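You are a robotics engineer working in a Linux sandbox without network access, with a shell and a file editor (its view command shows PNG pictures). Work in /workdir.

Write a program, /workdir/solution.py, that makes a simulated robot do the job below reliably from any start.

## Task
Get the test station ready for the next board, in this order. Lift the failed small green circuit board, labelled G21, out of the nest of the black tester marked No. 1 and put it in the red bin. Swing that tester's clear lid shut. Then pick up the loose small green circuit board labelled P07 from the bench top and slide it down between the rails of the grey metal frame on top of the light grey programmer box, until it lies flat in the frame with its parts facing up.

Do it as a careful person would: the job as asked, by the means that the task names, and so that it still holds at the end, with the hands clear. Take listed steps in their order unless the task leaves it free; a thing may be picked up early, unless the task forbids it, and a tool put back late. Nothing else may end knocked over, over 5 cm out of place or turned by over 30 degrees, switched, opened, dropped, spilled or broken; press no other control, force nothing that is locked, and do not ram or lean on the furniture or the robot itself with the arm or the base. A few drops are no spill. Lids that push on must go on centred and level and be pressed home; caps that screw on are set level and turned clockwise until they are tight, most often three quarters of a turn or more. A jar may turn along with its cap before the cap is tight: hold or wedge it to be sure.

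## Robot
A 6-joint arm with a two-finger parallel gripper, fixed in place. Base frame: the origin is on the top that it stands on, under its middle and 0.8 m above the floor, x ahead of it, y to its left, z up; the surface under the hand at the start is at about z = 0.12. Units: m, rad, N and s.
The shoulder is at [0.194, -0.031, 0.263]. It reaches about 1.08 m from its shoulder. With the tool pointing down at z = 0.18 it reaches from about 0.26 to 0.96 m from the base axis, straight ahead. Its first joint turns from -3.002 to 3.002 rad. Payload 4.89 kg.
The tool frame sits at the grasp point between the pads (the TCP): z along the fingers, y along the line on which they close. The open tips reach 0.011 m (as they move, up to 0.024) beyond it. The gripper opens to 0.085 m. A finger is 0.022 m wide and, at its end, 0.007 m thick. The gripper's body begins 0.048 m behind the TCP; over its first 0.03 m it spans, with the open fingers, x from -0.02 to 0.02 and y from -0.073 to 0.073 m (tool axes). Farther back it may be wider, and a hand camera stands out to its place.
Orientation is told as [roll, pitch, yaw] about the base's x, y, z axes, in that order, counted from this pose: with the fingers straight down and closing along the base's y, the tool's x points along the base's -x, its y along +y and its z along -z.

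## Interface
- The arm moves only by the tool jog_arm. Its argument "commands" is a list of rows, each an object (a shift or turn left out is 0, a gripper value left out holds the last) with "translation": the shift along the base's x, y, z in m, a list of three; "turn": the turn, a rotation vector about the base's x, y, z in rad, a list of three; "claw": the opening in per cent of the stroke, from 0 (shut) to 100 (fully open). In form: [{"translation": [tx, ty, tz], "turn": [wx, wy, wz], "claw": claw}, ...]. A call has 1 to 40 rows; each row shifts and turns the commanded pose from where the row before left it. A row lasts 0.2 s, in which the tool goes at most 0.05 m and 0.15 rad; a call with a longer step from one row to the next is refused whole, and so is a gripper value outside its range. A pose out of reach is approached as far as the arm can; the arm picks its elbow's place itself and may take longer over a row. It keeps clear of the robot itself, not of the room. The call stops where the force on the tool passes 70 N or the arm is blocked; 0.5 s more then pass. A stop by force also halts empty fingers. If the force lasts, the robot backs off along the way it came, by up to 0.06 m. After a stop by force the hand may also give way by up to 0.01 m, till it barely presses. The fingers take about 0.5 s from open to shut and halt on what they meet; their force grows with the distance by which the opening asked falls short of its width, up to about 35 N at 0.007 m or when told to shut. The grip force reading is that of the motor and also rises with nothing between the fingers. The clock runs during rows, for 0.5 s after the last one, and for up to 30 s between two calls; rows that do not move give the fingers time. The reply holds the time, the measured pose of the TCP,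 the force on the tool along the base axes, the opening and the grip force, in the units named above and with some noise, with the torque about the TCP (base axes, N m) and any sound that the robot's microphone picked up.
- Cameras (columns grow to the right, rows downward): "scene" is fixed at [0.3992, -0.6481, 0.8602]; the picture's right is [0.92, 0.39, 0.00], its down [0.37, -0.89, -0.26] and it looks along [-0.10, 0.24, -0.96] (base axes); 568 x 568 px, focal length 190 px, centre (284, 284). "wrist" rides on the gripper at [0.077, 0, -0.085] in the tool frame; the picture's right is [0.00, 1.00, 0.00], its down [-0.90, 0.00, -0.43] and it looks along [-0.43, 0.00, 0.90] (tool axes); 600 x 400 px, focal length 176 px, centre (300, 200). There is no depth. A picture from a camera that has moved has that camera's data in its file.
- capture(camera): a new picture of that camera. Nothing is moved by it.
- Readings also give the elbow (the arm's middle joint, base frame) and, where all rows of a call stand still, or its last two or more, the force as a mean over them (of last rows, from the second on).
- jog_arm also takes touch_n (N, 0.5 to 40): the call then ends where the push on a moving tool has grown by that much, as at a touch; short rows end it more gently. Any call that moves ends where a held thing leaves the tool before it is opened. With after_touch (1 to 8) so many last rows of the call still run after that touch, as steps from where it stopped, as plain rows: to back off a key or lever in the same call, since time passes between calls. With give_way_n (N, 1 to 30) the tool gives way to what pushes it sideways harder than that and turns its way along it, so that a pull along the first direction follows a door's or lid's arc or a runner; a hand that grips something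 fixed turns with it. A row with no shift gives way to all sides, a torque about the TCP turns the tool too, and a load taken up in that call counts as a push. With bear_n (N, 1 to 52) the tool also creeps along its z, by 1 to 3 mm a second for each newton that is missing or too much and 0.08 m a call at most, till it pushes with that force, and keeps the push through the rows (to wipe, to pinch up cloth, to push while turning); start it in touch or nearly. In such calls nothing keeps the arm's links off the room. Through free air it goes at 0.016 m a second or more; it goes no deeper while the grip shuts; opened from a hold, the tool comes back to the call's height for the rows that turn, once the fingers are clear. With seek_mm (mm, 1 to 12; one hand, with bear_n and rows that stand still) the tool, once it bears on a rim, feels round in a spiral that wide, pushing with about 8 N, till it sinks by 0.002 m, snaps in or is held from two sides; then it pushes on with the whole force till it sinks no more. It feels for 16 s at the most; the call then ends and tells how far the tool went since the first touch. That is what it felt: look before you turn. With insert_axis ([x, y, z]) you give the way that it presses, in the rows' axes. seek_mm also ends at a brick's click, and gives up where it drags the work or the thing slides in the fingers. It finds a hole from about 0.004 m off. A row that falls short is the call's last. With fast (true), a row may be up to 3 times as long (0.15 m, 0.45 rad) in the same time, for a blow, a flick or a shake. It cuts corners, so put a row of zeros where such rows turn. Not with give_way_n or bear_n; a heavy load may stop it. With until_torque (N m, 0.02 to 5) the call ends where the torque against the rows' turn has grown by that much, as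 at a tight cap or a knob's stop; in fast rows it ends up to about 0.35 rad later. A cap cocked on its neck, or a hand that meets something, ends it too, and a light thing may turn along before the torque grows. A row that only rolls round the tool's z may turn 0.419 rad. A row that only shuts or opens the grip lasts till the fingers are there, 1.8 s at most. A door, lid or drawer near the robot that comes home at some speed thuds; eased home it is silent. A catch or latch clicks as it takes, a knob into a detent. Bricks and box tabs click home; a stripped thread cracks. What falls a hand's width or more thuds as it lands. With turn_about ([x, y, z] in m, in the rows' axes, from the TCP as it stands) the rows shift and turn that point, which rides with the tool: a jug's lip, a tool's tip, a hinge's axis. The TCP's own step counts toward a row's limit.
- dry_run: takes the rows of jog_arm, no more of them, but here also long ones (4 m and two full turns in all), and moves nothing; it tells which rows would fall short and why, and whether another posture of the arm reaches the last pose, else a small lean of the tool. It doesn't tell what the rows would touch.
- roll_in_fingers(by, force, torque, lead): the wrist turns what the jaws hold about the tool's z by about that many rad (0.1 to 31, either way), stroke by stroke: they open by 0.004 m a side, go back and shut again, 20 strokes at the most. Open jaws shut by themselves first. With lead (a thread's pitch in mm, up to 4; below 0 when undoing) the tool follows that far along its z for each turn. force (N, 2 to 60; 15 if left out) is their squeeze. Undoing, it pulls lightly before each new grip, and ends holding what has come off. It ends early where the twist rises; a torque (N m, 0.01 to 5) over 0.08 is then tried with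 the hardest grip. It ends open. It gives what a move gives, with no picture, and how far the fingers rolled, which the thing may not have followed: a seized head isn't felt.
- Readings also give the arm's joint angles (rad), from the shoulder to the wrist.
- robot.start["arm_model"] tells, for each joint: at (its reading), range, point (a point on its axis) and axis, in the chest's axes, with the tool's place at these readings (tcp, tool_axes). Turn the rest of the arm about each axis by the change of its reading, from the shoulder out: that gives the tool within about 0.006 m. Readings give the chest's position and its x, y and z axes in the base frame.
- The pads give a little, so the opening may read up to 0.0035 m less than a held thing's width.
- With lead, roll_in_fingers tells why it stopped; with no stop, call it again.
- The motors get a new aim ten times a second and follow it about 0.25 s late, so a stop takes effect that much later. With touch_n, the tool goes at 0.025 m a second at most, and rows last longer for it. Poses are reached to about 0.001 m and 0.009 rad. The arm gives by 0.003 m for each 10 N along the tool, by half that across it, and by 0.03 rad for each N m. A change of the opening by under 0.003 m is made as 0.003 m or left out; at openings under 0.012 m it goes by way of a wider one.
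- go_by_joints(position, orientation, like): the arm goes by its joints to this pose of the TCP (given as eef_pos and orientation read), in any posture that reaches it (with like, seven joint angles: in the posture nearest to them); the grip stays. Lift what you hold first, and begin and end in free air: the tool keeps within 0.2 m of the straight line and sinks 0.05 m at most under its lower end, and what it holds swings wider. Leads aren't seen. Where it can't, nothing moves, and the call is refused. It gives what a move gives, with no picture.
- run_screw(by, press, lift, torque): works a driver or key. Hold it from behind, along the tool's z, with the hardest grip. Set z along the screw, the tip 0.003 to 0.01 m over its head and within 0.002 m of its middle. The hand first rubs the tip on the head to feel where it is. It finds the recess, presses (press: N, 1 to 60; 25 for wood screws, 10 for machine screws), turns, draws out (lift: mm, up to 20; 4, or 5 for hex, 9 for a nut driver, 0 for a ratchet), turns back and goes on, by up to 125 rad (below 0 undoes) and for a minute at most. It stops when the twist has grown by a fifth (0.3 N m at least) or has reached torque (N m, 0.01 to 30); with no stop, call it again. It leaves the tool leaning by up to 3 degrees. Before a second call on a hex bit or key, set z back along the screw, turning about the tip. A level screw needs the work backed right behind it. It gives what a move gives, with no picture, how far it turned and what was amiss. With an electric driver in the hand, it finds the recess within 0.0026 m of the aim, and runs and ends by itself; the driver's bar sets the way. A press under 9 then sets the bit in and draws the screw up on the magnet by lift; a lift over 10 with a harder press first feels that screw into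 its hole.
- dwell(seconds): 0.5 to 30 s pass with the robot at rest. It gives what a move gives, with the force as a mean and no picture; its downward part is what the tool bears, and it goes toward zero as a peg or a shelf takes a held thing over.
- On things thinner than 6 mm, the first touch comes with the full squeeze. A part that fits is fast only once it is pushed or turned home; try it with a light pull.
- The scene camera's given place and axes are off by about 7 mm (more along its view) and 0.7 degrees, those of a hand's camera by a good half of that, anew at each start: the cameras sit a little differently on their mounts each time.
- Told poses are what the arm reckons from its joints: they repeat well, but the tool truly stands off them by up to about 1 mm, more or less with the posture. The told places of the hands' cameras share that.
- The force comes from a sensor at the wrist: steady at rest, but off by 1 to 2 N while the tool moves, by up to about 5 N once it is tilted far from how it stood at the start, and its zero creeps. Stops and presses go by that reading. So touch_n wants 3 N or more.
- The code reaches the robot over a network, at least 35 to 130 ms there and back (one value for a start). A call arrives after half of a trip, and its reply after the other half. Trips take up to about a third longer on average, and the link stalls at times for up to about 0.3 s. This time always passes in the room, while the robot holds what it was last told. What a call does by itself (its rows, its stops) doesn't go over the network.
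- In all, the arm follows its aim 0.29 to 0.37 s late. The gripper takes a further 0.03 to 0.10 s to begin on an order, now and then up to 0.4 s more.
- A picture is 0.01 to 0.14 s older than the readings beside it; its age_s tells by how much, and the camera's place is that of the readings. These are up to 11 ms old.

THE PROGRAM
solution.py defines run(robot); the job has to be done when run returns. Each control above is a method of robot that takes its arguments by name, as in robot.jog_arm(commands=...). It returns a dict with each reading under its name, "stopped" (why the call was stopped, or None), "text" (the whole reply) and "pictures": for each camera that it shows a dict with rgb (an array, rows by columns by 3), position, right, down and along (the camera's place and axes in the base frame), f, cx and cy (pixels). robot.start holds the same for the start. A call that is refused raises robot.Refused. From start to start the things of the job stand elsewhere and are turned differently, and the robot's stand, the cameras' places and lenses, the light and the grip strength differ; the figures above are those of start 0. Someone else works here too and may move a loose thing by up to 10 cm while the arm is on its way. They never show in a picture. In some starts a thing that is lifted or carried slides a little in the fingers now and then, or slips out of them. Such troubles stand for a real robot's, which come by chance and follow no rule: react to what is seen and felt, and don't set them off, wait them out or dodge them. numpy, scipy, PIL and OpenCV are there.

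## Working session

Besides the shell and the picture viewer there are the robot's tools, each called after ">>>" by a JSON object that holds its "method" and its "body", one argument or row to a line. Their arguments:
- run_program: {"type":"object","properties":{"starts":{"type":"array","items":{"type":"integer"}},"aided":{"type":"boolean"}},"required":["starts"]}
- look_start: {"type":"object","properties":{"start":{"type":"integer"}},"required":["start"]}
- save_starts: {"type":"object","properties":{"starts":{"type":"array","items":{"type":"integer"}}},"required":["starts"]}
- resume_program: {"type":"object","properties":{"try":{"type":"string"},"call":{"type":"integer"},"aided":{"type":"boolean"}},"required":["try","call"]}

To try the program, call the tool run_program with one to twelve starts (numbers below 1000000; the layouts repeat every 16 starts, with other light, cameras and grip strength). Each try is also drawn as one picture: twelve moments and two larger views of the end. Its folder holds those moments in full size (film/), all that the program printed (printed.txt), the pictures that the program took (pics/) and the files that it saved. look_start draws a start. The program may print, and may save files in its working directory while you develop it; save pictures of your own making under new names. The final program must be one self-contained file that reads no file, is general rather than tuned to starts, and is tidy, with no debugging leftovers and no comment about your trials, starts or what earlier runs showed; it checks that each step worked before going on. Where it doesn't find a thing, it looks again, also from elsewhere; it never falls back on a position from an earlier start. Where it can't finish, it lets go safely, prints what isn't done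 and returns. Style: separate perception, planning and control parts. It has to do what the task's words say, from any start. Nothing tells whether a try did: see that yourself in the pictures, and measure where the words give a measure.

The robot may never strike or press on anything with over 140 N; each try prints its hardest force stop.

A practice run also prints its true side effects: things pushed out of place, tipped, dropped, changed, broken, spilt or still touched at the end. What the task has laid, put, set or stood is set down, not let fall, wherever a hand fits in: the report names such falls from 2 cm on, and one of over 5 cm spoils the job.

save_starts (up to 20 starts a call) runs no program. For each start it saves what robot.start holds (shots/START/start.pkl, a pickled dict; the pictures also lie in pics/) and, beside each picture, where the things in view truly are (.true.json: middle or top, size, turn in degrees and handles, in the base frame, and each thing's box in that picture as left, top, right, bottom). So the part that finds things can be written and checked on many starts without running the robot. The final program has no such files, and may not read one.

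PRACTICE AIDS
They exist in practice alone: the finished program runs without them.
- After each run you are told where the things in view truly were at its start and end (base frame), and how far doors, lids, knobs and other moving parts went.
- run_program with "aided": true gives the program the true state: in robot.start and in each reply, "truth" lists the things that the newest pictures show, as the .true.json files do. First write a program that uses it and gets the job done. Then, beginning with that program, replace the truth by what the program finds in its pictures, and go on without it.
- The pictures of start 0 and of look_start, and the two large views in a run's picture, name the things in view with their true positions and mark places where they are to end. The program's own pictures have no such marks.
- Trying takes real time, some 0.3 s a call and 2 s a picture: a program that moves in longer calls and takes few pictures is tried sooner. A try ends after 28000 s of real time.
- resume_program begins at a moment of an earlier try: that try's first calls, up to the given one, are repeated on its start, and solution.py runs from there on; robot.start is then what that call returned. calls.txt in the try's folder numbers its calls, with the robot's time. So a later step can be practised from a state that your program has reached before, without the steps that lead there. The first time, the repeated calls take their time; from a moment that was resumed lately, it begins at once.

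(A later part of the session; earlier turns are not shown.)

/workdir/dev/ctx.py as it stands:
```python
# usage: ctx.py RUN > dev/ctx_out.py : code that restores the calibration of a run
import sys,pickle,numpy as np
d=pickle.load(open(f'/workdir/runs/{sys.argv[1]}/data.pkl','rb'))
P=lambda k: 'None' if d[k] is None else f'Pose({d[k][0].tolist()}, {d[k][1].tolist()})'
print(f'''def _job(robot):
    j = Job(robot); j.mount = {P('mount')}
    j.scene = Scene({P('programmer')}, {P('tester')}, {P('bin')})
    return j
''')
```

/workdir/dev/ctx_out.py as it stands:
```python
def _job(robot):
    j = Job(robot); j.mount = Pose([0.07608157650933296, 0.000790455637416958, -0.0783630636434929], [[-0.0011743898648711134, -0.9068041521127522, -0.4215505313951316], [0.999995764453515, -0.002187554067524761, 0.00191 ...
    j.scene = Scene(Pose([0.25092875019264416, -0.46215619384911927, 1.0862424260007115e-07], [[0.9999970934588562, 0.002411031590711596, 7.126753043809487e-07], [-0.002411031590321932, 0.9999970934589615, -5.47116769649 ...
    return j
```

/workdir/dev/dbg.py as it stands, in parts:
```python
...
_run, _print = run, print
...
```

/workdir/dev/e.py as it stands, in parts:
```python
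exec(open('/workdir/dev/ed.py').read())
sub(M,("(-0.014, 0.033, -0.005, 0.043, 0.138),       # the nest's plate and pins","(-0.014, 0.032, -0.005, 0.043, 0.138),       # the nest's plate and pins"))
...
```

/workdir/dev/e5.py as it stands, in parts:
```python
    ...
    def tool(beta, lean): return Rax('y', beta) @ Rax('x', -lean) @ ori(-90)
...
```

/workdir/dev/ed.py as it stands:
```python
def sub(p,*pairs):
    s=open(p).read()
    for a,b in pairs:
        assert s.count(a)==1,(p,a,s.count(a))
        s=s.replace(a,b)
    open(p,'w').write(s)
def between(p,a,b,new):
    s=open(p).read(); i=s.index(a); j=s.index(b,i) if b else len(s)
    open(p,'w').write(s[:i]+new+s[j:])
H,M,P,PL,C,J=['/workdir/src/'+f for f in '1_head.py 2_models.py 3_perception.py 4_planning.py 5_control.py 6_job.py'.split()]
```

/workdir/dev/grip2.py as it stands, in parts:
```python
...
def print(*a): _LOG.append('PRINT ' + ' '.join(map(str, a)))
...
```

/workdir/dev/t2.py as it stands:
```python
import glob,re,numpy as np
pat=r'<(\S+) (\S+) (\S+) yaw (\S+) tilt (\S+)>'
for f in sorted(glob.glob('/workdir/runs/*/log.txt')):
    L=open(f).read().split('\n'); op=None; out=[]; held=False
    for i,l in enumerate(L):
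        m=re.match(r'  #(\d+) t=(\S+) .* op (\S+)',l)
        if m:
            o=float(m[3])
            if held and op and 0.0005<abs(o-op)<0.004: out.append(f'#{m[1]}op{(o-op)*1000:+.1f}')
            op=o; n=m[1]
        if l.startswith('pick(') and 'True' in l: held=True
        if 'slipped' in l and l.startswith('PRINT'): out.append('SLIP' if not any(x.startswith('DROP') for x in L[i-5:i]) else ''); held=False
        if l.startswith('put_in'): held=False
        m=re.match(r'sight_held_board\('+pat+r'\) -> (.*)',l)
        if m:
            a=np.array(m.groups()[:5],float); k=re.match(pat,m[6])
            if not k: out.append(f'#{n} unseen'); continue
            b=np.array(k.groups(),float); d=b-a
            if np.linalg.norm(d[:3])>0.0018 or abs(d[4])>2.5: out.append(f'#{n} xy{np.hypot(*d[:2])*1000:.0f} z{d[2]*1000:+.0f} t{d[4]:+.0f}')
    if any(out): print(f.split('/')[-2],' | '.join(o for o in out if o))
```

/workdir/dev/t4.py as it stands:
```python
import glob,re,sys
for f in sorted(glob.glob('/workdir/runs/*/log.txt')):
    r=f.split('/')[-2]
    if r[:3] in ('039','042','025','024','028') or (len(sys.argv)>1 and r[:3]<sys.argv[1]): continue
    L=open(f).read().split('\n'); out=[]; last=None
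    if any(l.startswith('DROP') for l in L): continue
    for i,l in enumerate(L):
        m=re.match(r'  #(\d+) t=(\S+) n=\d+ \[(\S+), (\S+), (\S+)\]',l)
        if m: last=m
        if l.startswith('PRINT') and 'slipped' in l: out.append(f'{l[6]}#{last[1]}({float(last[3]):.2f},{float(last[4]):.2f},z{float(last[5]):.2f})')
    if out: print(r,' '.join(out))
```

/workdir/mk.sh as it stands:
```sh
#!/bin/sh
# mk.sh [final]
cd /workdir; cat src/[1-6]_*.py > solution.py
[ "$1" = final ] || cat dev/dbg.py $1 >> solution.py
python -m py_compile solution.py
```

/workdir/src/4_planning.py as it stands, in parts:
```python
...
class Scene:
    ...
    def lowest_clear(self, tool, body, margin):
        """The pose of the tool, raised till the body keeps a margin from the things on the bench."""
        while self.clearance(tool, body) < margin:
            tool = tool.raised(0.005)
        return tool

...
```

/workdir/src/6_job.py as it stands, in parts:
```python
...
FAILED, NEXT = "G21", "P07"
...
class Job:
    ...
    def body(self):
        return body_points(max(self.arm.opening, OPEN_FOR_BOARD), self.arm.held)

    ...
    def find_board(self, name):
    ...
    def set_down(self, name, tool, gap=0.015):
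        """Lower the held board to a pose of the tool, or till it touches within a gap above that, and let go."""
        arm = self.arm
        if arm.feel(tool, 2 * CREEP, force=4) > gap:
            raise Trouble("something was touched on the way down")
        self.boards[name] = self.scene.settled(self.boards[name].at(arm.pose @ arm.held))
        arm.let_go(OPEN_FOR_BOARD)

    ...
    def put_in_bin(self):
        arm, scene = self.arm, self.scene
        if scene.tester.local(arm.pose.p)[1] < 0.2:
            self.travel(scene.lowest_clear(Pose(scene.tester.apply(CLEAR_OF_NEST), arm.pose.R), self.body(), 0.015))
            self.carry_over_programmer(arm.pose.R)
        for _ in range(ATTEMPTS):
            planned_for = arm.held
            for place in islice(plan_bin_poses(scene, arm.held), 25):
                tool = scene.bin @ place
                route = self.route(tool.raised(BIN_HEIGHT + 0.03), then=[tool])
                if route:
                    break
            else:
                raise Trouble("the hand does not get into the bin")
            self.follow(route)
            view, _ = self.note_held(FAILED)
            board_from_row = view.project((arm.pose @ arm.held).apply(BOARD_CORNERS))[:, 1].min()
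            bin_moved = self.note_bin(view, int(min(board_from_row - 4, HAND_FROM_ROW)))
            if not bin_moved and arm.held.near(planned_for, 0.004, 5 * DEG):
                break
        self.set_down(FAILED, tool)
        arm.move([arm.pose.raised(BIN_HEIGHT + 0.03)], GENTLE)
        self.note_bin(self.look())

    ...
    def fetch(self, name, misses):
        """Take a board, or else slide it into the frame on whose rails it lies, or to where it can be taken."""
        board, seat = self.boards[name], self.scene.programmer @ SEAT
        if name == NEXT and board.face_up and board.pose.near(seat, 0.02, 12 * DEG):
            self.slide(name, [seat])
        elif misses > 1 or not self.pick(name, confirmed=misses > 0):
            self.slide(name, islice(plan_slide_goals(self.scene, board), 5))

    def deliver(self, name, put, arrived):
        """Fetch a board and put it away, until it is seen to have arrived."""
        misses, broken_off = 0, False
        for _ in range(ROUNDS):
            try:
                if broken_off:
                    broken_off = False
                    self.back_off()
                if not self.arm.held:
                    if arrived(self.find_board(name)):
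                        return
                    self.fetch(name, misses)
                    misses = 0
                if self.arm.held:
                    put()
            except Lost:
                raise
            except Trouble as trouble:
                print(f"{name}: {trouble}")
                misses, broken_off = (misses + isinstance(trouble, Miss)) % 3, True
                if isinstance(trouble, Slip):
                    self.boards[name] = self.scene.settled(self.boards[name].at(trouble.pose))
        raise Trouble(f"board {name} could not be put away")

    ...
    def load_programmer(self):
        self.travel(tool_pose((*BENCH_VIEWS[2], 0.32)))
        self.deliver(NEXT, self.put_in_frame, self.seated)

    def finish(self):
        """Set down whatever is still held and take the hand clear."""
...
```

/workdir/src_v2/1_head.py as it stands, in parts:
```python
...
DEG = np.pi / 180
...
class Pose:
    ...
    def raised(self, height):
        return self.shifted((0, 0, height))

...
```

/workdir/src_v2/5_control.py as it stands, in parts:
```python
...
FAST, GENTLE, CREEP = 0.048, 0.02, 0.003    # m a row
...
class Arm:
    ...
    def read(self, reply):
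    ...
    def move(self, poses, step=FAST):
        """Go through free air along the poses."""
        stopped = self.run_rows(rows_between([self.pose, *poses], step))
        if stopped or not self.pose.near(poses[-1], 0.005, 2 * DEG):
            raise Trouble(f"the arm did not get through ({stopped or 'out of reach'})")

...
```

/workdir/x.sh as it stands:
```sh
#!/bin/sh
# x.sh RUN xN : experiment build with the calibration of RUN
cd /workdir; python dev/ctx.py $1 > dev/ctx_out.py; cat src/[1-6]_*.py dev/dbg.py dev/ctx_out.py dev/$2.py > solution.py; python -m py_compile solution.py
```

>>> {"method": "resume_program", "body": {
  "try": "040_start72",
  "call": 190
}}

```text
start 72: the program ran to its end; ended at 201 s after 2 calls; force stops 0; side effects: none; picture: runs/043_start72/film.png
truly, at the start (base frame, m): circuit board middle [0.114, -0.728, 0.147], turned 180.0 degrees; reject bin middle [0.296, 0.084, 0.063], turned -179.0 degrees; far tester lid middle [0.3, -0.727, 0.202], turned to 128.0 degrees (shut 0.0, open 128.0); circuit board middle [0.366, -0.185, 0.005], turned 46.0 degrees; programmer nest top [0.251, -0.462, 0.204], turned -90.0 degrees; turner head middle [-0.275, -0.566, 0.154], turned to 0.0 degrees (shut 0.0, open 180.0); far tester start button middle [-0.088, -0.772, 0.131], slid to -0.0 (shut 0.0, open 0.004); turner jaw middle [-0.292, -0.517, 0.155], slid to -0.0 (shut 0.0, open 0.009); far tester reset button middle [-0.088, -0.818, 0.131], slid to -0.0 (shut 0.0, open 0.004); far tester power switch middle [-0.024, -0.763, 0.136], turned to 90.0 degrees (shut 0.0, open 90.0)
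truly, at the end (base frame, m): circuit board middle [0.279, 0.106, 0.009], turned -94.0 degrees; reject bin middle [0.296, 0.084, 0.063], turned -179.0 degrees; far tester lid middle [0.133, -0.727, 0.169], turned to -0.0 degrees (shut 0.0, open 128.0); circuit board middle [0.384, -0.192, 0.005], turned -89.0 degrees; programmer nest top [0.251, -0.462, 0.204], turned -90.0 degrees; turner jaw switch middle [0.0, -0.252, 0.04], turned to 0.0 degrees (shut 0.0, open 90.0); far tester probe nest middle [0.125, -0.716, 0.129], slid to -0.0 (shut 0.0, open 0.004); thing middle [0.485, -0.323, 0.028], turned 180.0 degrees
truly, parts that move: far tester lid turns from 0 (shut) to 128 (open) degrees: 128 at the start, -0 to 128 on the way, -0 at the end; turner head turns from 0 (shut) to 180 (open) degrees: 0 at the start, 0 to 0 on the way, 0 at the end; far tester start button slides from 0 (shut) to 4 (open) mm: -0 at the start, -0 to -0 on the way, -0 at the end; turner jaw slides from 0 (shut) to 9 (open) mm: -0 at the start, -0 to -0 on the way, -0 at the end; far tester reset button slides from 0 (shut) to 4 (open) mm: -0 at the start, -0 to -0 on the way, -0 at the end; far tester power switch turns from 0 (shut) to 90 (open) degrees: 90 at the start, 90 to 90 on the way, 90 at the end; far tester probe nest slides from 0 (shut) to 4 (open) mm: -0 at the start, -0 to -0 on the way, -0 at the end; turner jaw switch turns from 0 (shut) to 90 (open) degrees: 0 at the start, 0 to 0 on the way, 0 at the end
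```

```bash
cd /workdir && grep -n "t=" runs/040_start73/log.txt | sed -n '28,40p' | cut -c1-110; cat > dev/x4.py <<'E'
FOR_THE_FRAME = (18 * DEG, 0)
def _run(robot):
    j = _job(robot); j.scene.lid_shut = True; j.load_programmer(); _print(j.arm.pose.tilt / DEG); j.finish()
E
./x.sh 040_start73 x4
```

```text
72:  #57 t=91.8 n=31 [0.1206, -0.7231, 0.2253] [0, -20, -90] F[-1.6, 2.8, -4.9] op 0.008 
73:  #58 t=92.7 n=1 [0.1204, -0.7231, 0.2244] [0, -20, -90] F[-2.0, 0.7, -3.1] op 0.008 
74:  #59 t=93.5 n=1 [0.1196, -0.723, 0.2231] [0, -20, -90] F[1.0, 1.7, -1.3] op 0.008 
75:  #60 t=94.4 n=1 [0.1184, -0.723, 0.2205] [0, -20, -90] F[-0.6, 1.2, -2.2] op 0.008 
76:  #61 t=95.2 n=1 [0.1182, -0.7228, 0.2197] [0, -20, -90] F[1.7, 1.7, -0.5] op 0.008 heard: click
77:  #62 t=96.1 n=1 [0.1182, -0.7228, 0.2196] [0, -20, -90] F[1.9, 1.5, -1.0] op 0.008 
79:  #63 t=97.2 n=1 [0.1176, -0.7233, 0.2186] [0, -20, -90] F[0.3, 0.0, -0.7] op 0.0262 
80:  #64 t=98.8 n=5 [0.1177, -0.6959, 0.2937] [0, -20, -90] F[0.0, -0.3, -1.3] op 0.0262 
81:  #66 t=102.9 n=17 [0.4396, -0.2202, 0.3201] [0, 0, 0] F[0.2, -0.5, 0.0] op 0.0262 
87:  #69 t=105.4 n=1 [0.4396, -0.2205, 0.3201] [0, 0, 0] F[0.3, -0.4, 0.1] op 0.0668 
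88:  #70 t=109.5 n=17 [0.4417, -0.2118, 0.3197] [0, 0, 125] F[0.0, -0.1, -0.2] op 0.0668 
91:  #72 t=112.6 n=12 [0.4415, -0.2116, 0.08] [0, 0, 125] F[0.2, 0.1, 0.4] op 0.0665 
95:  #74 t=114.2 n=3 [0.4414, -0.2115, 0.0394] [0, 0, 125] F[0.1, 0.0, 0.1] op 0.0665 
```

>>> {"method": "resume_program", "body": {
  "try": "040_start73",
  "call": 66
}}

```text
start 73: the program ran to its end; ended at 141 s after 32 calls; force stops 0; side effects: none; picture: runs/044_start73/film.png
truly, at the start (base frame, m): circuit board middle [0.164, -0.728, 0.147], turned 180.0 degrees; reject bin middle [0.56, -0.029, 0.063], turned 89.0 degrees; far tester lid middle [0.35, -0.727, 0.202], turned to 128.0 degrees (shut 0.0, open 128.0); circuit board middle [0.432, -0.198, 0.005], turned 35.0 degrees; programmer nest top [0.301, -0.462, 0.204], turned -90.0 degrees; programmer power switch middle [0.285, -0.266, 0.103], turned to 90.0 degrees (shut 0.0, open 90.0)
truly, at the end (base frame, m): reject bin middle [0.56, -0.029, 0.063], turned 89.0 degrees; far tester lid middle [0.184, -0.727, 0.169], turned to -0.0 degrees (shut 0.0, open 128.0); circuit board middle [0.301, -0.461, 0.209], turned -90.0 degrees; programmer nest top [0.301, -0.462, 0.204], turned -90.0 degrees; far tester probe nest middle [0.175, -0.716, 0.129], slid to -0.0 (shut 0.0, open 0.004); tray clamp pad middle [0.282, -0.901, 0.439], slid to -0.0 (shut 0.0, open 0.02)
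truly, parts that move: far tester lid turns from 0 (shut) to 128 (open) degrees: 128 at the start, -0 to 128 on the way, -0 at the end; programmer power switch turns from 0 (shut) to 90 (open) degrees: 90 at the start, 90 to 90 on the way, 90 at the end; far tester probe nest slides from 0 (shut) to 4 (open) mm: -0 at the start, -0 to -0 on the way, -0 at the end; tray clamp pad slides from 0 (shut) to 20 (open) mm: -0 at the start, -0 to -0 on the way, -0 at the end; turner jaw switch turns from 0 (shut) to 90 (open) degrees: 0 at the start, 0 to 0 on the way, 0 at the end; far tester power switch turns from 0 (shut) to 90 (open) degrees: 90 at the start, 90 to 90 on the way, 90 at the end; near tester lid turns from 0 (shut) to 128 (open) degrees: 128 at the start, 128 to 128 on the way, 128 at the end; far tester start button slides from 0 (shut) to 4 (open) mm: -0 at the start, -0 to -0 on the way, -0 at the end
162.12229570824604
```

```bash
cd /workdir && python - <<'E'
exec(open('dev/ed.py').read())
sub(J,("""        self.set_down(FAILED, tool)
""","""        arm.move([scene.lowest_clear(tool.raised(0.025), self.body(), 0.012)], GENTLE)
        self.set_down(FAILED, tool)
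"""),
("""        misses, broken_off = 0, False
""","""        misses, broken_off, fell = 0, False, False
"""),
("""                    if arrived(self.find_board(name)):
                        return
                    self.fetch(name, misses)
""","""                    if arrived(self.find_board(name)):
                        if fell:
                            print(f"{name}: it fell into its place and was not set down")
                        return
                    fell = False
                    self.fetch(name, misses)
"""),
("""                if isinstance(trouble, Slip):
""","""                if isinstance(trouble, Slip):
                    fell = True
"""))
E
./mk.sh
```

```text
(no output)
```

>>> {"method": "run_program", "body": {
  "starts": [75,76,77,78,79,80,81,82,83,84,85,86]
}}

```text
start 75: the program ran to its end; ended at 149 s after 99 calls; force stops 0; side effects: none; picture: runs/045_start75/film.png
truly, at the start (base frame, m): circuit board middle [0.114, -0.778, 0.147], turned 180.0 degrees; reject bin middle [0.324, -0.049, 0.063], turned -39.0 degrees; far tester lid middle [0.3, -0.777, 0.202], turned to 128.0 degrees (shut 0.0, open 128.0); circuit board middle [0.37, -0.253, 0.005], turned 180.0 degrees; programmer nest top [0.251, -0.512, 0.204], turned -90.0 degrees; tray clamp pad middle [0.232, -0.951, 0.439], slid to -0.0 (shut 0.0, open 0.02); far tester probe nest middle [0.125, -0.766, 0.129], slid to -0.0 (shut 0.0, open 0.004)
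truly, at the end (base frame, m): circuit board middle [0.311, -0.042, 0.009], turned -129.0 degrees; reject bin middle [0.324, -0.049, 0.063], turned -39.0 degrees; far tester lid middle [0.133, -0.777, 0.169], turned to -0.0 degrees (shut 0.0, open 128.0); circuit board middle [0.251, -0.512, 0.209], turned -90.0 degrees; programmer nest top [0.251, -0.512, 0.204], turned -90.0 degrees; far tester probe nest middle [0.125, -0.766, 0.129], slid to -0.0 (shut 0.0, open 0.004); tray clamp pad middle [0.232, -0.951, 0.439], slid to -0.0 (shut 0.0, open 0.02)
truly, parts that move: far tester lid turns from 0 (shut) to 128 (open) degrees: 128 at the start, -0 to 128 on the way, -0 at the end; tray clamp pad slides from 0 (shut) to 20 (open) mm: -0 at the start, -0 to -0 on the way, -0 at the end; far tester probe nest slides from 0 (shut) to 4 (open) mm: -0 at the start, -0 to 0.5 on the way, -0 at the end; turner jaw switch turns from 0 (shut) to 90 (open) degrees: 0 at the start, 0 to 0 on the way, 0 at the end; far tester power switch turns from 0 (shut) to 90 (open) degrees: 90 at the start, 90 to 90 on the way, 90 at the end; near tester lid turns from 0 (shut) to 128 (open) degrees: 128 at the start, 128 to 128 on the way, 128 at the end; programmer power switch turns from 0 (shut) to 90 (open) degrees: 90 at the start, 90 to 90 on the way, 90 at the end; near tester probe nest slides from 0 (shut) to 4 (open) mm: -0 at the start, -0 to -0 on the way, -0 at the end
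The job is done.

start 76: the program ran to its end; ended at 144 s after 97 calls; force stops 0; side effects: none; picture: runs/045_start76/film.png
truly, at the start (base frame, m): circuit board middle [0.064, -0.728, 0.147], turned 180.0 degrees; reject bin middle [0.47, -0.031, 0.063], turned -179.0 degrees; far tester lid middle [0.25, -0.727, 0.202], turned to 128.0 degrees (shut 0.0, open 128.0); circuit board middle [0.32, -0.231, 0.005], turned 180.0 degrees; programmer nest top [0.201, -0.462, 0.204], turned -90.0 degrees
truly, at the end (base frame, m): circuit board middle [0.491, -0.027, 0.009], turned 101.0 degrees; reject bin middle [0.47, -0.031, 0.063], turned -178.0 degrees; far tester lid middle [0.084, -0.727, 0.169], turned to -0.0 degrees (shut 0.0, open 128.0); circuit board middle [0.201, -0.462, 0.209], turned -90.0 degrees; programmer nest top [0.201, -0.462, 0.204], turned -90.0 degrees; far tester probe nest middle [0.075, -0.716, 0.129], slid to -0.0 (shut 0.0, open 0.004); thing middle [0.38, -0.322, 0.028], turned 180.0 degrees
truly, parts that move: far tester lid turns from 0 (shut) to 128 (open) degrees: 128 at the start, -0 to 128 on the way, -0 at the end; far tester probe nest slides from 0 (shut) to 4 (open) mm: -0 at the start, -0 to 0.4 on the way, -0 at the end; far tester power switch turns from 0 (shut) to 90 (open) degrees: 90 at the start, 90 to 90 on the way, 90 at the end; near tester lid turns from 0 (shut) to 128 (open) degrees: 128 at the start, 128 to 128 on the way, 128 at the end; far tester start button slides from 0 (shut) to 4 (open) mm: -0 at the start, -0 to -0 on the way, -0 at the end; far tester reset button slides from 0 (shut) to 4 (open) mm: -0 at the start, -0 to -0 on the way, -0 at the end;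 air shut-off lever turns from 0 (shut) to 90 (open) degrees: 0 at the start, 0 to 0 on the way, 0 at the end; turner head turns from 0 (shut) to 180 (open) degrees: 0 at the start, 0 to 0 on the way, 0 at the end
G21: the board slipped out of the fingers
G21: it fell into its place and was not set down
The job is done.

start 77: the program ran to its end; ended at 147 s after 108 calls; force stops 0; side effects: none; picture: runs/045_start77/film.png
truly, at the start (base frame, m): circuit board middle [0.164, -0.728, 0.147], turned 180.0 degrees; reject bin middle [0.35, 0.052, 0.063], turned -91.0 degrees; far tester lid middle [0.35, -0.727, 0.202], turned to 128.0 degrees (shut 0.0, open 128.0); circuit board middle [0.429, -0.176, 0.005], turned -105.0 degrees; programmer nest top [0.301, -0.462, 0.204], turned -90.0 degrees
truly, at the end (base frame, m): reject bin middle [0.35, 0.052, 0.063], turned -91.0 degrees; far tester lid middle [0.183, -0.727, 0.169], turned to -0.0 degrees (shut 0.0, open 128.0); circuit board middle [0.301, -0.462, 0.209], turned -90.0 degrees; programmer nest top [0.301, -0.462, 0.204], turned -90.0 degrees; far tester probe nest middle [0.175, -0.716, 0.129], slid to -0.0 (shut 0.0, open 0.004); thing middle [0.48, -0.323, 0.028], turned 180.0 degrees; tray clamp pad middle [0.282, -0.901, 0.439], slid to -0.0 (shut 0.0, open 0.02)
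truly, parts that move: far tester lid turns from 0 (shut) to 128 (open) degrees: 128 at the start, -0 to 128 on the way, -0 at the end; far tester probe nest slides from 0 (shut) to 4 (open) mm: -0 at the start, -0 to 0.5 on the way, -0 at the end; tray clamp pad slides from 0 (shut) to 20 (open) mm: -0 at the start, -0 to -0 on the way, -0 at the end; programmer power switch turns from 0 (shut) to 90 (open) degrees: 90 at the start, 90 to 90 on the way, 90 at the end; far tester power switch turns from 0 (shut) to 90 (open) degrees: 90 at the start, 90 to 90 on the way, 90 at the end; near tester lid turns from 0 (shut) to 128 (open) degrees: 128 at the start, 128 to 128 on the way, 128 at the end; near tester probe nest slides from 0 (shut) to 4 (open) mm: -0 at the start, -0 to -0 on the way, -0 at the end; near tester power switch turns from 0 (shut) to 90 (open) degrees: 90 at the start, 90 to 90 on the way, 90 at the end
P07: board P07 is not where it was seen
The job is done.

start 78: the program ran to its end; ended at 263 s after 197 calls; force stops 0; side effects: none; picture: runs/045_start78/film.png
truly, at the start (base frame, m): circuit board middle [0.114, -0.728, 0.147], turned 180.0 degrees; reject bin middle [0.477, 0.068, 0.063], turned 118.0 degrees; far tester lid middle [0.3, -0.727, 0.202], turned to 128.0 degrees (shut 0.0, open 128.0); circuit board middle [0.37, -0.206, 0.005], turned 180.0 degrees; programmer nest top [0.251, -0.462, 0.204], turned -90.0 degrees; programmer power switch middle [0.235, -0.266, 0.103], turned to 90.0 degrees (shut 0.0, open 90.0)
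truly, at the end (base frame, m): circuit board middle [0.485, 0.058, 0.009], turned 29.0 degrees; reject bin middle [0.477, 0.068, 0.063], turned 118.0 degrees; far tester lid middle [0.133, -0.727, 0.169], turned to -0.0 degrees (shut 0.0, open 128.0); circuit board middle [0.251, -0.462, 0.209], turned -90.0 degrees; programmer nest top [0.251, -0.462, 0.204], turned -90.0 degrees; far tester probe nest middle [0.125, -0.716, 0.129], slid to -0.0 (shut 0.0, open 0.004); thing middle [0.43, -0.323, 0.028], turned 180.0 degrees; tray clamp pad middle [0.232, -0.901, 0.439], slid to -0.0 (shut 0.0, open 0.02)
truly, parts that move: far tester lid turns from 0 (shut) to 128 (open) degrees: 128 at the start, -0 to 128 on the way, -0 at the end; programmer power switch turns from 0 (shut) to 90 (open) degrees: 90 at the start, 90 to 90 on the way, 90 at the end; tray clamp pad slides from 0 (shut) to 20 (open) mm: -0 at the start, -0 to -0 on the way, -0 at the end; far tester probe nest slides from 0 (shut) to 4 (open) mm: -0 at the start, -0 to 3 on the way, -0 at the end; far tester power switch turns from 0 (shut) to 90 (open) degrees: 90 at the start, 90 to 90 on the way, 90 at the end; near tester lid turns from 0 (shut) to 128 (open) degrees: 128 at the start, 128 to 128 on the way, 128 at the end; near tester probe nest slides from 0 (shut) to 4 (open) mm: -0 at the start, -0 to -0 on the way, -0 at the end; far tester start button slides from 0 (shut) to 4 (open) mm: -0 at the start, -0 to -0 on the way, -0 at the end
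G21: the board slipped out of the fingers
G21: the fingers did not get hold of board G21
G21: the fingers did not get hold of board G21
G21: the board slipped out of the fingers
The job is done.

start 79: the program ran to its end; ended at 192 s after 149 calls; force stops 0; side effects: none; picture: runs/045_start79/film.png
truly, at the start (base frame, m): circuit board middle [0.164, -0.728, 0.147], turned 180.0 degrees; reject bin middle [0.57, 0.092, 0.063], turned 24.0 degrees; far tester lid middle [0.35, -0.727, 0.202], turned to 128.0 degrees (shut 0.0, open 128.0); circuit board middle [0.42, -0.23, 0.005], turned 180.0 degrees; programmer nest top [0.301, -0.462, 0.204], turned -90.0 degrees
truly, at the end (base frame, m): circuit board middle [0.556, 0.085, 0.009], turned -66.0 degrees; reject bin middle [0.57, 0.092, 0.063], turned 24.0 degrees; far tester lid middle [0.184, -0.727, 0.169], turned to -0.0 degrees (shut 0.0, open 128.0); circuit board middle [0.301, -0.462, 0.209], turned -90.0 degrees; programmer nest top [0.301, -0.462, 0.204], turned -90.0 degrees; far tester probe nest middle [0.175, -0.716, 0.129], slid to -0.0 (shut 0.0, open 0.004); thing middle [0.48, -0.322, 0.028], turned 180.0 degrees; tray clamp pad middle [0.282, -0.901, 0.439], slid to -0.0 (shut 0.0, open 0.02)
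truly, parts that move: far tester lid turns from 0 (shut) to 128 (open) degrees: 128 at the start, -0 to 128 on the way, -0 at the end; far tester probe nest slides from 0 (shut) to 4 (open) mm: -0 at the start, -0 to -0 on the way, -0 at the end; tray clamp pad slides from 0 (shut) to 20 (open) mm: -0 at the start, -0 to -0 on the way, -0 at the end; far tester power switch turns from 0 (shut) to 90 (open) degrees: 90 at the start, 90 to 90 on the way, 90 at the end; programmer power switch turns from 0 (shut) to 90 (open) degrees: 90 at the start, 90 to 90 on the way, 90 at the end; near tester lid turns from 0 (shut) to 128 (open) degrees: 128 at the start, 128 to 128 on the way, 128 at the end; near tester probe nest slides from 0 (shut) to 4 (open) mm: -0 at the start, -0 to -0 on the way, -0 at the end; far tester start button slides from 0 (shut) to 4 (open) mm: -0 at the start, -0 to -0 on the way, -0 at the end
P07: board P07 is not where it was seen
P07: the fingers did not get hold of board P07
P07: the board slipped out of the fingers
The job is done.

start 80: the program ran to its end; ended at 163 s after 117 calls; force stops 0; side effects: none; picture: runs/045_start80/film.png
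truly, at the start (base frame, m): circuit board middle [0.164, -0.728, 0.147], turned 180.0 degrees; reject bin middle [0.461, 0.007, 0.063], turned 64.0 degrees; far tester lid middle [0.35, -0.727, 0.202], turned to 128.0 degrees (shut 0.0, open 128.0); circuit board middle [0.436, -0.177, 0.005], turned -26.0 degrees; programmer nest top [0.301, -0.462, 0.204], turned -90.0 degrees
truly, at the end (base frame, m): reject bin middle [0.461, 0.007, 0.063], turned 64.0 degrees; far tester lid middle [0.184, -0.727, 0.169], turned to -0.0 degrees (shut 0.0, open 128.0); circuit board middle [0.301, -0.462, 0.209], turned -89.0 degrees; programmer nest top [0.301, -0.462, 0.204], turned -90.0 degrees; far tester probe nest middle [0.175, -0.716, 0.129], slid to -0.0 (shut 0.0, open 0.004); thing middle [0.48, -0.322, 0.028], turned 180.0 degrees; tray clamp pad middle [0.282, -0.901, 0.439], slid to -0.0 (shut 0.0, open 0.02)
truly, parts that move: far tester lid turns from 0 (shut) to 128 (open) degrees: 128 at the start, -0 to 128 on the way, -0 at the end; far tester probe nest slides from 0 (shut) to 4 (open) mm: -0 at the start, -0 to -0 on the way, -0 at the end; tray clamp pad slides from 0 (shut) to 20 (open) mm: -0 at the start, -0 to -0 on the way, -0 at the end; far tester power switch turns from 0 (shut) to 90 (open) degrees: 90 at the start, 90 to 90 on the way, 90 at the end; programmer power switch turns from 0 (shut) to 90 (open) degrees: 90 at the start, 90 to 90 on the way, 90 at the end; near tester lid turns from 0 (shut) to 128 (open) degrees: 128 at the start, 128 to 128 on the way, 128 at the end; near tester probe nest slides from 0 (shut) to 4 (open) mm: -0 at the start, -0 to -0 on the way, -0 at the end; far tester reset button slides from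 0 (shut) to 4 (open) mm: -0 at the start, -0 to -0 on the way, -0 at the end
P07: the board slipped out of the fingers
The job is done.

start 81: the program ran to its end; ended at 140 s after 101 calls; force stops 0; side effects: none; picture: runs/045_start81/film.png
truly, at the start (base frame, m): circuit board middle [0.064, -0.778, 0.147], turned 180.0 degrees; reject bin middle [0.455, -0.003, 0.063], turned -38.0 degrees; far tester lid middle [0.25, -0.777, 0.202], turned to 128.0 degrees (shut 0.0, open 128.0); circuit board middle [0.305, -0.236, 0.005], turned -87.0 degrees; programmer nest top [0.201, -0.512, 0.204], turned -90.0 degrees; turner head middle [-0.325, -0.616, 0.154], turned to 0.0 degrees (shut 0.0, open 180.0); turner jaw middle [-0.342, -0.567, 0.155], slid to -0.0 (shut 0.0, open 0.009); far tester start button middle [-0.138, -0.822, 0.131], slid to -0.0 (shut 0.0, open 0.004); far tester reset button middle [-0.138, -0.868, 0.131], slid to -0.0 (shut 0.0, open 0.004); far tester power switch middle [-0.074, -0.813, 0.136], turned to 90.0 degrees (shut 0.0, open 90.0); far tester probe nest middle [0.075, -0.766, 0.129], slid to -0.0 (shut 0.0, open 0.004)
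truly, at the end (base frame, m): circuit board middle [0.441, 0.006, 0.009], turned -115.0 degrees; reject bin middle [0.455, -0.003, 0.063], turned -38.0 degrees; far tester lid middle [0.083, -0.777, 0.169], turned to -0.0 degrees (shut 0.0, open 128.0); circuit board middle [0.2, -0.511, 0.209], turned -90.0 degrees; programmer nest top [0.201, -0.512, 0.204], turned -90.0 degrees; far tester probe nest middle [0.075, -0.766, 0.129], slid to -0.0 (shut 0.0, open 0.004); thing middle [0.38, -0.373, 0.028], turned 180.0 degrees
truly, parts that move: far tester lid turns from 0 (shut) to 128 (open) degrees: 128 at the start, -0 to 128 on the way, -0 at the end; turner head turns from 0 (shut) to 180 (open) degrees: 0 at the start, 0 to 0 on the way, 0 at the end; turner jaw slides from 0 (shut) to 9 (open) mm: -0 at the start, -0 to -0 on the way, -0 at the end; far tester start button slides from 0 (shut) to 4 (open) mm: -0 at the start, -0 to -0 on the way, -0 at the end; far tester reset button slides from 0 (shut) to 4 (open) mm: -0 at the start, -0 to -0 on the way, -0 at the end; far tester power switch turns from 0 (shut) to 90 (open) degrees: 90 at the start, 90 to 90 on the way, 90 at the end; far tester probe nest slides from 0 (shut) to 4 (open) mm: -0 at the start, -0 to -0 on the way, -0 at the end; near tester lid turns from 0 (shut) to 128 (open) degrees: 128 at the start, 128 to 128 on the way, 128 at the end
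G21: the board slipped out of the fingers
G21: it fell into its place and was not set down
The job is done.

start 82: the program ran to its end; ended at 140 s after 97 calls; force stops 0; side effects: none; picture: runs/045_start82/film.png
truly, at the start (base frame, m): circuit board middle [0.164, -0.728, 0.147], turned 180.0 degrees; reject bin middle [0.309, 0.074, 0.063], turned 14.0 degrees; far tester lid middle [0.35, -0.727, 0.202], turned to 128.0 degrees (shut 0.0, open 128.0); circuit board middle [0.42, -0.197, 0.005], turned -87.0 degrees; programmer nest top [0.301, -0.462, 0.204], turned -90.0 degrees; turner head middle [-0.225, -0.566, 0.154], turned to 0.0 degrees (shut 0.0, open 180.0); turner jaw middle [-0.242, -0.517, 0.155], slid to -0.0 (shut 0.0, open 0.009)
truly, at the end (base frame, m): circuit board middle [0.289, 0.092, 0.009], turned -76.0 degrees; reject bin middle [0.309, 0.074, 0.063], turned 14.0 degrees; far tester lid middle [0.183, -0.727, 0.169], turned to -0.0 degrees (shut 0.0, open 128.0); circuit board middle [0.301, -0.461, 0.209], turned -89.0 degrees; programmer nest top [0.301, -0.462, 0.204], turned -90.0 degrees; far tester probe nest middle [0.175, -0.716, 0.129], slid to -0.0 (shut 0.0, open 0.004); thing middle [0.48, -0.323, 0.028], turned 180.0 degrees; tray clamp pad middle [0.282, -0.901, 0.439], slid to -0.0 (shut 0.0, open 0.02)
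truly, parts that move: far tester lid turns from 0 (shut) to 128 (open) degrees: 128 at the start, -0 to 128 on the way, -0 at the end; turner head turns from 0 (shut) to 180 (open) degrees: 0 at the start, 0 to 0 on the way, 0 at the end; turner jaw slides from 0 (shut) to 9 (open) mm: -0 at the start, -0 to -0 on the way, -0 at the end; far tester probe nest slides from 0 (shut) to 4 (open) mm: -0 at the start, -0 to -0 on the way, -0 at the end; tray clamp pad slides from 0 (shut) to 20 (open) mm: -0 at the start, -0 to -0 on the way, -0 at the end; far tester power switch turns from 0 (shut) to 90 (open) degrees: 90 at the start, 90 to 90 on the way, 90 at the end; programmer power switch turns from 0 (shut) to 90 (open) degrees: 90 at the start, 90 to 90 on the way, 90 at the end; near tester power switch turns from 0 (shut) to 90 (open) degrees: 90 at the start, 90 to 90 on the way, 90 at the end
The job is done.

start 83: the program ran to its end; ended at 142 s after 97 calls; force stops 0; side effects: none; picture: runs/045_start83/film.png
truly, at the start (base frame, m): circuit board middle [0.164, -0.778, 0.147], turned 180.0 degrees; reject bin middle [0.362, 0.022, 0.063], turned 132.0 degrees; far tester lid middle [0.35, -0.777, 0.202], turned to 128.0 degrees (shut 0.0, open 128.0); circuit board middle [0.405, -0.171, 0.005], turned 120.0 degrees; programmer nest top [0.301, -0.512, 0.204], turned -90.0 degrees
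truly, at the end (base frame, m): circuit board middle [0.352, 0.035, 0.009], turned -138.0 degrees; reject bin middle [0.362, 0.022, 0.063], turned 132.0 degrees; far tester lid middle [0.184, -0.777, 0.169], turned to -0.0 degrees (shut 0.0, open 128.0); circuit board middle [0.301, -0.511, 0.209], turned -90.0 degrees; programmer nest top [0.301, -0.512, 0.204], turned -90.0 degrees; far tester probe nest middle [0.175, -0.766, 0.129], slid to -0.0 (shut 0.0, open 0.004); thing middle [0.425, -0.372, 0.028], turned 180.0 degrees; thing middle [0.48, -0.372, 0.028], turned 180.0 degrees
truly, parts that move: far tester lid turns from 0 (shut) to 128 (open) degrees: 128 at the start, -0 to 128 on the way, -0 at the end; far tester probe nest slides from 0 (shut) to 4 (open) mm: -0 at the start, -0 to -0 on the way, -0 at the end; turner jaw switch turns from 0 (shut) to 90 (open) degrees: 0 at the start, 0 to 0 on the way, 0 at the end; far tester power switch turns from 0 (shut) to 90 (open) degrees: 90 at the start, 90 to 90 on the way, 90 at the end; near tester lid turns from 0 (shut) to 128 (open) degrees: 128 at the start, 128 to 128 on the way, 128 at the end; programmer power switch turns from 0 (shut) to 90 (open) degrees: 90 at the start, 90 to 90 on the way, 90 at the end; near tester probe nest slides from 0 (shut) to 4 (open) mm: -0 at the start, -0 to -0 on the way, -0 at the end; near tester power switch turns from 0 (shut) to 90 (open) degrees: 90 at the start, 90 to 90 on the way, 90 at the end
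The job is done.

start 84: the program ran to its end; ended at 167 s after 110 calls; force stops 0; side effects: none; picture: runs/045_start84/film.png
truly, at the start (base frame, m): circuit board middle [0.114, -0.728, 0.147], turned 180.0 degrees; reject bin middle [0.308, 0.097, 0.063], turned 86.0 degrees; far tester lid middle [0.3, -0.727, 0.202], turned to 128.0 degrees (shut 0.0, open 128.0); circuit board middle [0.37, -0.241, 0.005], turned 180.0 degrees; programmer nest top [0.251, -0.462, 0.204], turned -90.0 degrees; far tester start button middle [-0.088, -0.772, 0.131], slid to -0.0 (shut 0.0, open 0.004); far tester reset button middle [-0.088, -0.818, 0.131], slid to -0.0 (shut 0.0, open 0.004); far tester power switch middle [-0.024, -0.763, 0.136], turned to 90.0 degrees (shut 0.0, open 90.0); turner head middle [-0.275, -0.566, 0.154], turned to 0.0 degrees (shut 0.0, open 180.0); tray clamp pad middle [0.232, -0.901, 0.439], slid to -0.0 (shut 0.0, open 0.02); far tester probe nest middle [0.125, -0.716, 0.129], slid to -0.0 (shut 0.0, open 0.004); turner jaw middle [-0.292, -0.517, 0.155], slid to -0.0 (shut 0.0, open 0.009)
truly, at the end (base frame, m): reject bin middle [0.308, 0.097, 0.063], turned 86.0 degrees; far tester lid middle [0.133, -0.727, 0.169], turned to -0.0 degrees (shut 0.0, open 128.0); circuit board middle [0.251, -0.462, 0.209], turned -90.0 degrees; programmer nest top [0.251, -0.462, 0.204], turned -90.0 degrees; far tester probe nest middle [0.125, -0.716, 0.129], slid to -0.0 (shut 0.0, open 0.004); thing middle [0.375, -0.323, 0.028], turned 180.0 degrees; thing middle [0.43, -0.323, 0.028], turned 180.0 degrees; tray clamp pad middle [0.232, -0.901, 0.439], slid to -0.0 (shut 0.0, open 0.02)
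truly, parts that move: far tester lid turns from 0 (shut) to 128 (open) degrees: 128 at the start, -0 to 128 on the way, -0 at the end; far tester start button slides from 0 (shut) to 4 (open) mm: -0 at the start, -0 to -0 on the way, -0 at the end; far tester reset button slides from 0 (shut) to 4 (open) mm: -0 at the start, -0 to -0 on the way, -0 at the end; far tester power switch turns from 0 (shut) to 90 (open) degrees: 90 at the start, 90 to 90 on the way, 90 at the end; turner head turns from 0 (shut) to 180 (open) degrees: 0 at the start, 0 to 0 on the way, 0 at the end; tray clamp pad slides from 0 (shut) to 20 (open) mm: -0 at the start, -0 to -0 on the way, -0 at the end; far tester probe nest slides from 0 (shut) to 4 (open) mm: -0 at the start, -0 to -0 on the way, -0 at the end; turner jaw slides from 0 (shut) to 9 (open) mm: -0 at the start, -0 to -0 on the way, -0 at the end
P07: board P07 is not where it was seen
The job is done.

start 85: the program ran to its end; ended at 162 s after 119 calls; force stops 0; side effects: none; picture: runs/045_start85/film.png
truly, at the start (base frame, m): circuit board middle [0.114, -0.728, 0.147], turned 180.0 degrees; reject bin middle [0.505, 0.144, 0.063], turned -11.0 degrees; far tester lid middle [0.3, -0.727, 0.202], turned to 128.0 degrees (shut 0.0, open 128.0); circuit board middle [0.378, -0.146, 0.005], turned 153.0 degrees; programmer nest top [0.251, -0.462, 0.204], turned -90.0 degrees; far tester probe nest middle [0.125, -0.716, 0.129], slid to -0.0 (shut 0.0, open 0.004)
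truly, at the end (base frame, m): circuit board middle [0.489, 0.146, 0.009], turned -96.0 degrees; reject bin middle [0.505, 0.144, 0.063], turned -11.0 degrees; far tester lid middle [0.133, -0.727, 0.169], turned to -0.0 degrees (shut 0.0, open 128.0); circuit board middle [0.251, -0.462, 0.209], turned -89.0 degrees; programmer nest top [0.251, -0.462, 0.204], turned -90.0 degrees; far tester probe nest middle [0.125, -0.716, 0.129], slid to -0.0 (shut 0.0, open 0.004); thing middle [0.43, -0.323, 0.028], turned 180.0 degrees; tray clamp pad middle [0.232, -0.901, 0.439], slid to -0.0 (shut 0.0, open 0.02)
truly, parts that move: far tester lid turns from 0 (shut) to 128 (open) degrees: 128 at the start, -0 to 128 on the way, -0 at the end; far tester probe nest slides from 0 (shut) to 4 (open) mm: -0 at the start, -0 to -0 on the way, -0 at the end; tray clamp pad slides from 0 (shut) to 20 (open) mm: -0 at the start, -0 to -0 on the way, -0 at the end; far tester power switch turns from 0 (shut) to 90 (open) degrees: 90 at the start, 90 to 90 on the way, 90 at the end; near tester lid turns from 0 (shut) to 128 (open) degrees: 128 at the start, 128 to 128 on the way, 128 at the end; programmer power switch turns from 0 (shut) to 90 (open) degrees: 90 at the start, 90 to 90 on the way, 90 at the end; near tester probe nest slides from 0 (shut) to 4 (open) mm: -0 at the start, -0 to -0 on the way, -0 at the end; far tester start button slides from 0 (shut) to 4 (open) mm: -0 at the start, -0 to -0 on the way, -0 at the end
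G21: the board slipped out of the fingers
The job is done.

start 86: the program ran to its end; ended at 137 s after 102 calls; force stops 0; side effects: none; picture: runs/045_start86/film.png
truly, at the start (base frame, m): circuit board middle [0.114, -0.778, 0.147], turned 180.0 degrees; reject bin middle [0.484, -0.047, 0.063], turned 51.0 degrees; far tester lid middle [0.3, -0.777, 0.202], turned to 128.0 degrees (shut 0.0, open 128.0); circuit board middle [0.387, -0.236, 0.005], turned -96.0 degrees; programmer nest top [0.251, -0.512, 0.204], turned -90.0 degrees
truly, at the end (base frame, m): circuit board middle [0.475, -0.061, 0.009], turned -40.0 degrees; reject bin middle [0.484, -0.047, 0.063], turned 51.0 degrees; far tester lid middle [0.133, -0.777, 0.169], turned to -0.0 degrees (shut 0.0, open 128.0); circuit board middle [0.251, -0.511, 0.209], turned -90.0 degrees; programmer nest top [0.251, -0.512, 0.204], turned -90.0 degrees; far tester probe nest middle [0.125, -0.766, 0.129], slid to -0.0 (shut 0.0, open 0.004); thing middle [0.43, -0.373, 0.028], turned 180.0 degrees; tray clamp pad middle [0.232, -0.951, 0.439], slid to -0.0 (shut 0.0, open 0.02)
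truly, parts that move: far tester lid turns from 0 (shut) to 128 (open) degrees: 128 at the start, -0 to 128 on the way, -0 at the end; far tester probe nest slides from 0 (shut) to 4 (open) mm: -0 at the start, -0 to -0 on the way, -0 at the end; turner jaw switch turns from 0 (shut) to 90 (open) degrees: 0 at the start, 0 to 0 on the way, 0 at the end; far tester power switch turns from 0 (shut) to 90 (open) degrees: 90 at the start, 90 to 90 on the way, 90 at the end; tray clamp pad slides from 0 (shut) to 20 (open) mm: -0 at the start, -0 to -0 on the way, -0 at the end; near tester lid turns from 0 (shut) to 128 (open) degrees: 128 at the start, 128 to 128 on the way, 128 at the end; far tester start button slides from 0 (shut) to 4 (open) mm: -0 at the start, -0 to -0 on the way, -0 at the end; far tester reset button slides from 0 (shut) to 4 (open) mm: -0 at the start, -0 to -0 on the way, -0 at the end
The job is done.
```

```bash
cd /workdir && python dev/t4.py 045; for s in 76 81 78 85; do echo == $s; sed -n '/^pick(G21/,/slipped/p' runs/045_start$s/log.txt | head -14 | grep -v " pic" | cut -c1-170; done; python dev/t2.py | grep "^045"
```

```text
045_start76 G#48(0.50,-0.03,z0.05)
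045_start78 G#43(0.17,-0.50,z0.26) G#115(0.50,-0.08,z0.27)
045_start79 P#117(0.54,-0.23,z0.10)
045_start80 P#85(0.43,-0.19,z0.14)
045_start81 G#51(0.43,0.01,z0.14)
045_start85 G#43(0.13,-0.60,z0.25)
== 76
pick(G21) -> True
  #41 t=54.7 n=5 [0.0738, -0.6172, 0.175] [0, 0, -91] F[0.0, -0.4, -0.3] op 0.0563 
  #43 t=57.8 n=11 [0.1412, -0.3865, 0.2552] [0, 0, -90] F[0.1, -0.4, -0.7] op 0.0563 
  #45 t=64.4 n=28 [0.4994, -0.0299, 0.1891] [0, 16, -178] F[1.6, 0.1, 1.3] op 0.056 
sight_held_board(<0.4870 -0.0299 0.1734 yaw 89.7 tilt 17.4>) -> <0.4883 -0.0302 0.1715 yaw 91.2 tilt 21.2>
find_bin(207, <0.4707 -0.0299 0.0000 yaw -178.7 tilt 0.0>) -> <0.4707 -0.0299 0.0000 yaw -178.7 tilt 0.0>
  #47 t=66.3 n=3 [0.4993, -0.0296, 0.1339] [0, 16, -179] F[1.7, 0.5, 1.6] op 0.056 
  #48 t=70.2 n=17 [0.4997, -0.0297, 0.0528] [0, 16, -179] F[1.0, 0.3, 1.6] op 0.0493 stopped in row 14: the held thing left the tool; the commanded pose is now the measur
feel RAISED the board slipped out of the fingers
== 81
pick(G21) -> True
  #45 t=57.6 n=5 [0.0749, -0.6682, 0.1756] [0, 0, -90] F[0.7, 0.3, 0.0] op 0.0565 
  #47 t=60.4 n=10 [0.1406, -0.4365, 0.2543] [0, 0, -90] F[0.6, -0.3, 0.3] op 0.0565 
  #49 t=67.0 n=28 [0.433, 0.014, 0.1897] [0, 16, -38] F[-0.1, -0.2, -0.6] op 0.0565 
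sight_held_board(<0.4425 0.0063 0.1744 yaw -129.3 tilt 17.7>) -> <0.4425 0.0062 0.1742 yaw -129.2 tilt 17.6>
find_bin(201, <0.4554 -0.0037 0.0000 yaw -37.6 tilt 0.0>) -> <0.4554 -0.0037 0.0000 yaw -37.6 tilt 0.0>
  #51 t=68.6 n=3 [0.433, 0.0138, 0.1396] [0, 16, -37] F[-0.1, 0.0, 0.2] op 0.049 stopped in row 3: the held thing left the tool; the commanded pose is now the measured on
put_in_bin RAISED the board slipped out of the fingers
== 78
pick(G21) -> True
  #41 t=56.6 n=5 [0.1248, -0.6189, 0.1704] [0, 0, -90] F[-0.2, 0.4, -0.1] op 0.057 
  #43 t=58.8 n=11 [0.1716, -0.4973, 0.2552] [0, 0, -90] F[-0.9, 0.1, 0.1] op 0.0492 stopped in row 7: the held thing left the tool; the commanded pose is now the measured
put_in_bin RAISED the board slipped out of the fingers
pick(G21) -> True
  #109 t=135.6 n=3 [0.1246, -0.6183, 0.1698] [0, -1, -88] F[0.4, 0.6, 0.4] op 0.0559 
  #111 t=138.6 n=11 [0.1911, -0.387, 0.2647] [0, -1, -88] F[-0.7, 0.8, 0.1] op 0.0559 
  #112 dry n=25 would fall short: row 18, 19, 20, 21, 22, 23, 24, 25 (row 18: joint 6 at its end (1 is at the shoulder); short
  #113 dry n=25 would fall short: row 18, 19, 20, 21, 22, 23, 24, 25 (row 18: joint 6 at its end (1 is at the shoulder); short
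  #115 t=144.2 n=31 [0.4987, -0.0843, 0.2652] [0, 12, 70] F[-0.7, 0.7, -0.4] op 0.0492 stopped in row 23: the held thing left the tool; the commanded pose is now the meas
put_in_bin RAISED the board slipped out of the fingers
pick(G21) -> False
  #121 t=149.6 n=1 [0.4987, -0.084, 0.3191] [0, 12, 69] F[-0.3, -0.1, 0.2] op 0.0 
  #122 t=152.8 n=12 [0.4874, -0.1253, 0.3195] [0, 0, 0] F[0.7, 0.5, -0.3] op 0.0 
== 85
pick(G21) -> True
  #41 t=54.6 n=5 [0.1232, -0.6179, 0.1707] [0, 0, -90] F[-0.1, 0.0, -0.3] op 0.0564 
  #43 t=56.0 n=11 [0.1331, -0.5961, 0.2547] [0, 0, -90] F[-0.4, -0.1, 0.0] op 0.0492 stopped in row 4: the held thing left the tool; the commanded pose is now the measure
put_in_bin RAISED the board slipped out of the fingers
pick(G21) -> True
  #62 t=75.0 n=3 [0.123, -0.618, 0.1698] [0, 0, -89] F[0.0, 0.3, -0.2] op 0.056 
  #64 t=77.9 n=11 [0.1911, -0.3872, 0.2551] [0, 0, -89] F[0.1, -0.6, -0.3] op 0.056 
  #66 t=85.7 n=35 [0.4732, 0.1476, 0.1888] [0, 16, -10] F[0.4, -0.1, 0.6] op 0.056 
sight_held_board(<0.4910 0.1446 0.1720 yaw -100.2 tilt 15.8>) -> <0.4910 0.1446 0.1719 yaw -100.2 tilt 15.7>
find_bin(211, <0.5045 0.1425 0.0000 yaw -10.3 tilt 0.0>) -> <0.5045 0.1425 0.0000 yaw -10.3 tilt 0.0>
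  #68 t=88.2 n=7 [0.4737, 0.1477, 0.0583] [0, 16, -10] F[0.4, -0.3, 1.2] op 0.056 
  #69 t=89.8 n=5 [0.4724, 0.1481, 0.0344] [0, 16, -10] F[0.6, 0.0, 1.5] op 0.056 
feel(<0.4730 0.1482 0.0336 yaw -10.3 tilt 164.0>, 0.0060) -> 0.0010
045_start75 #38 xy0 z+0 t+4
045_start76 #45 xy1 z-2 t+4 | SLIP | #89 xy0 z-2 t+3
045_start78 SLIP | SLIP | #182 xy0 z-1 t+3
045_start79 SLIP | #141 xy0 z-3 t+5
045_start80 #45op-0.5 | #45 xy1 z-2 t+4 | SLIP | #109 xy0 z-2 t+3
045_start81 #42 xy0 z+1 t+4 | SLIP | #93 xy0 z-4 t+7
045_start83 #41op-0.5
045_start85 SLIP
```

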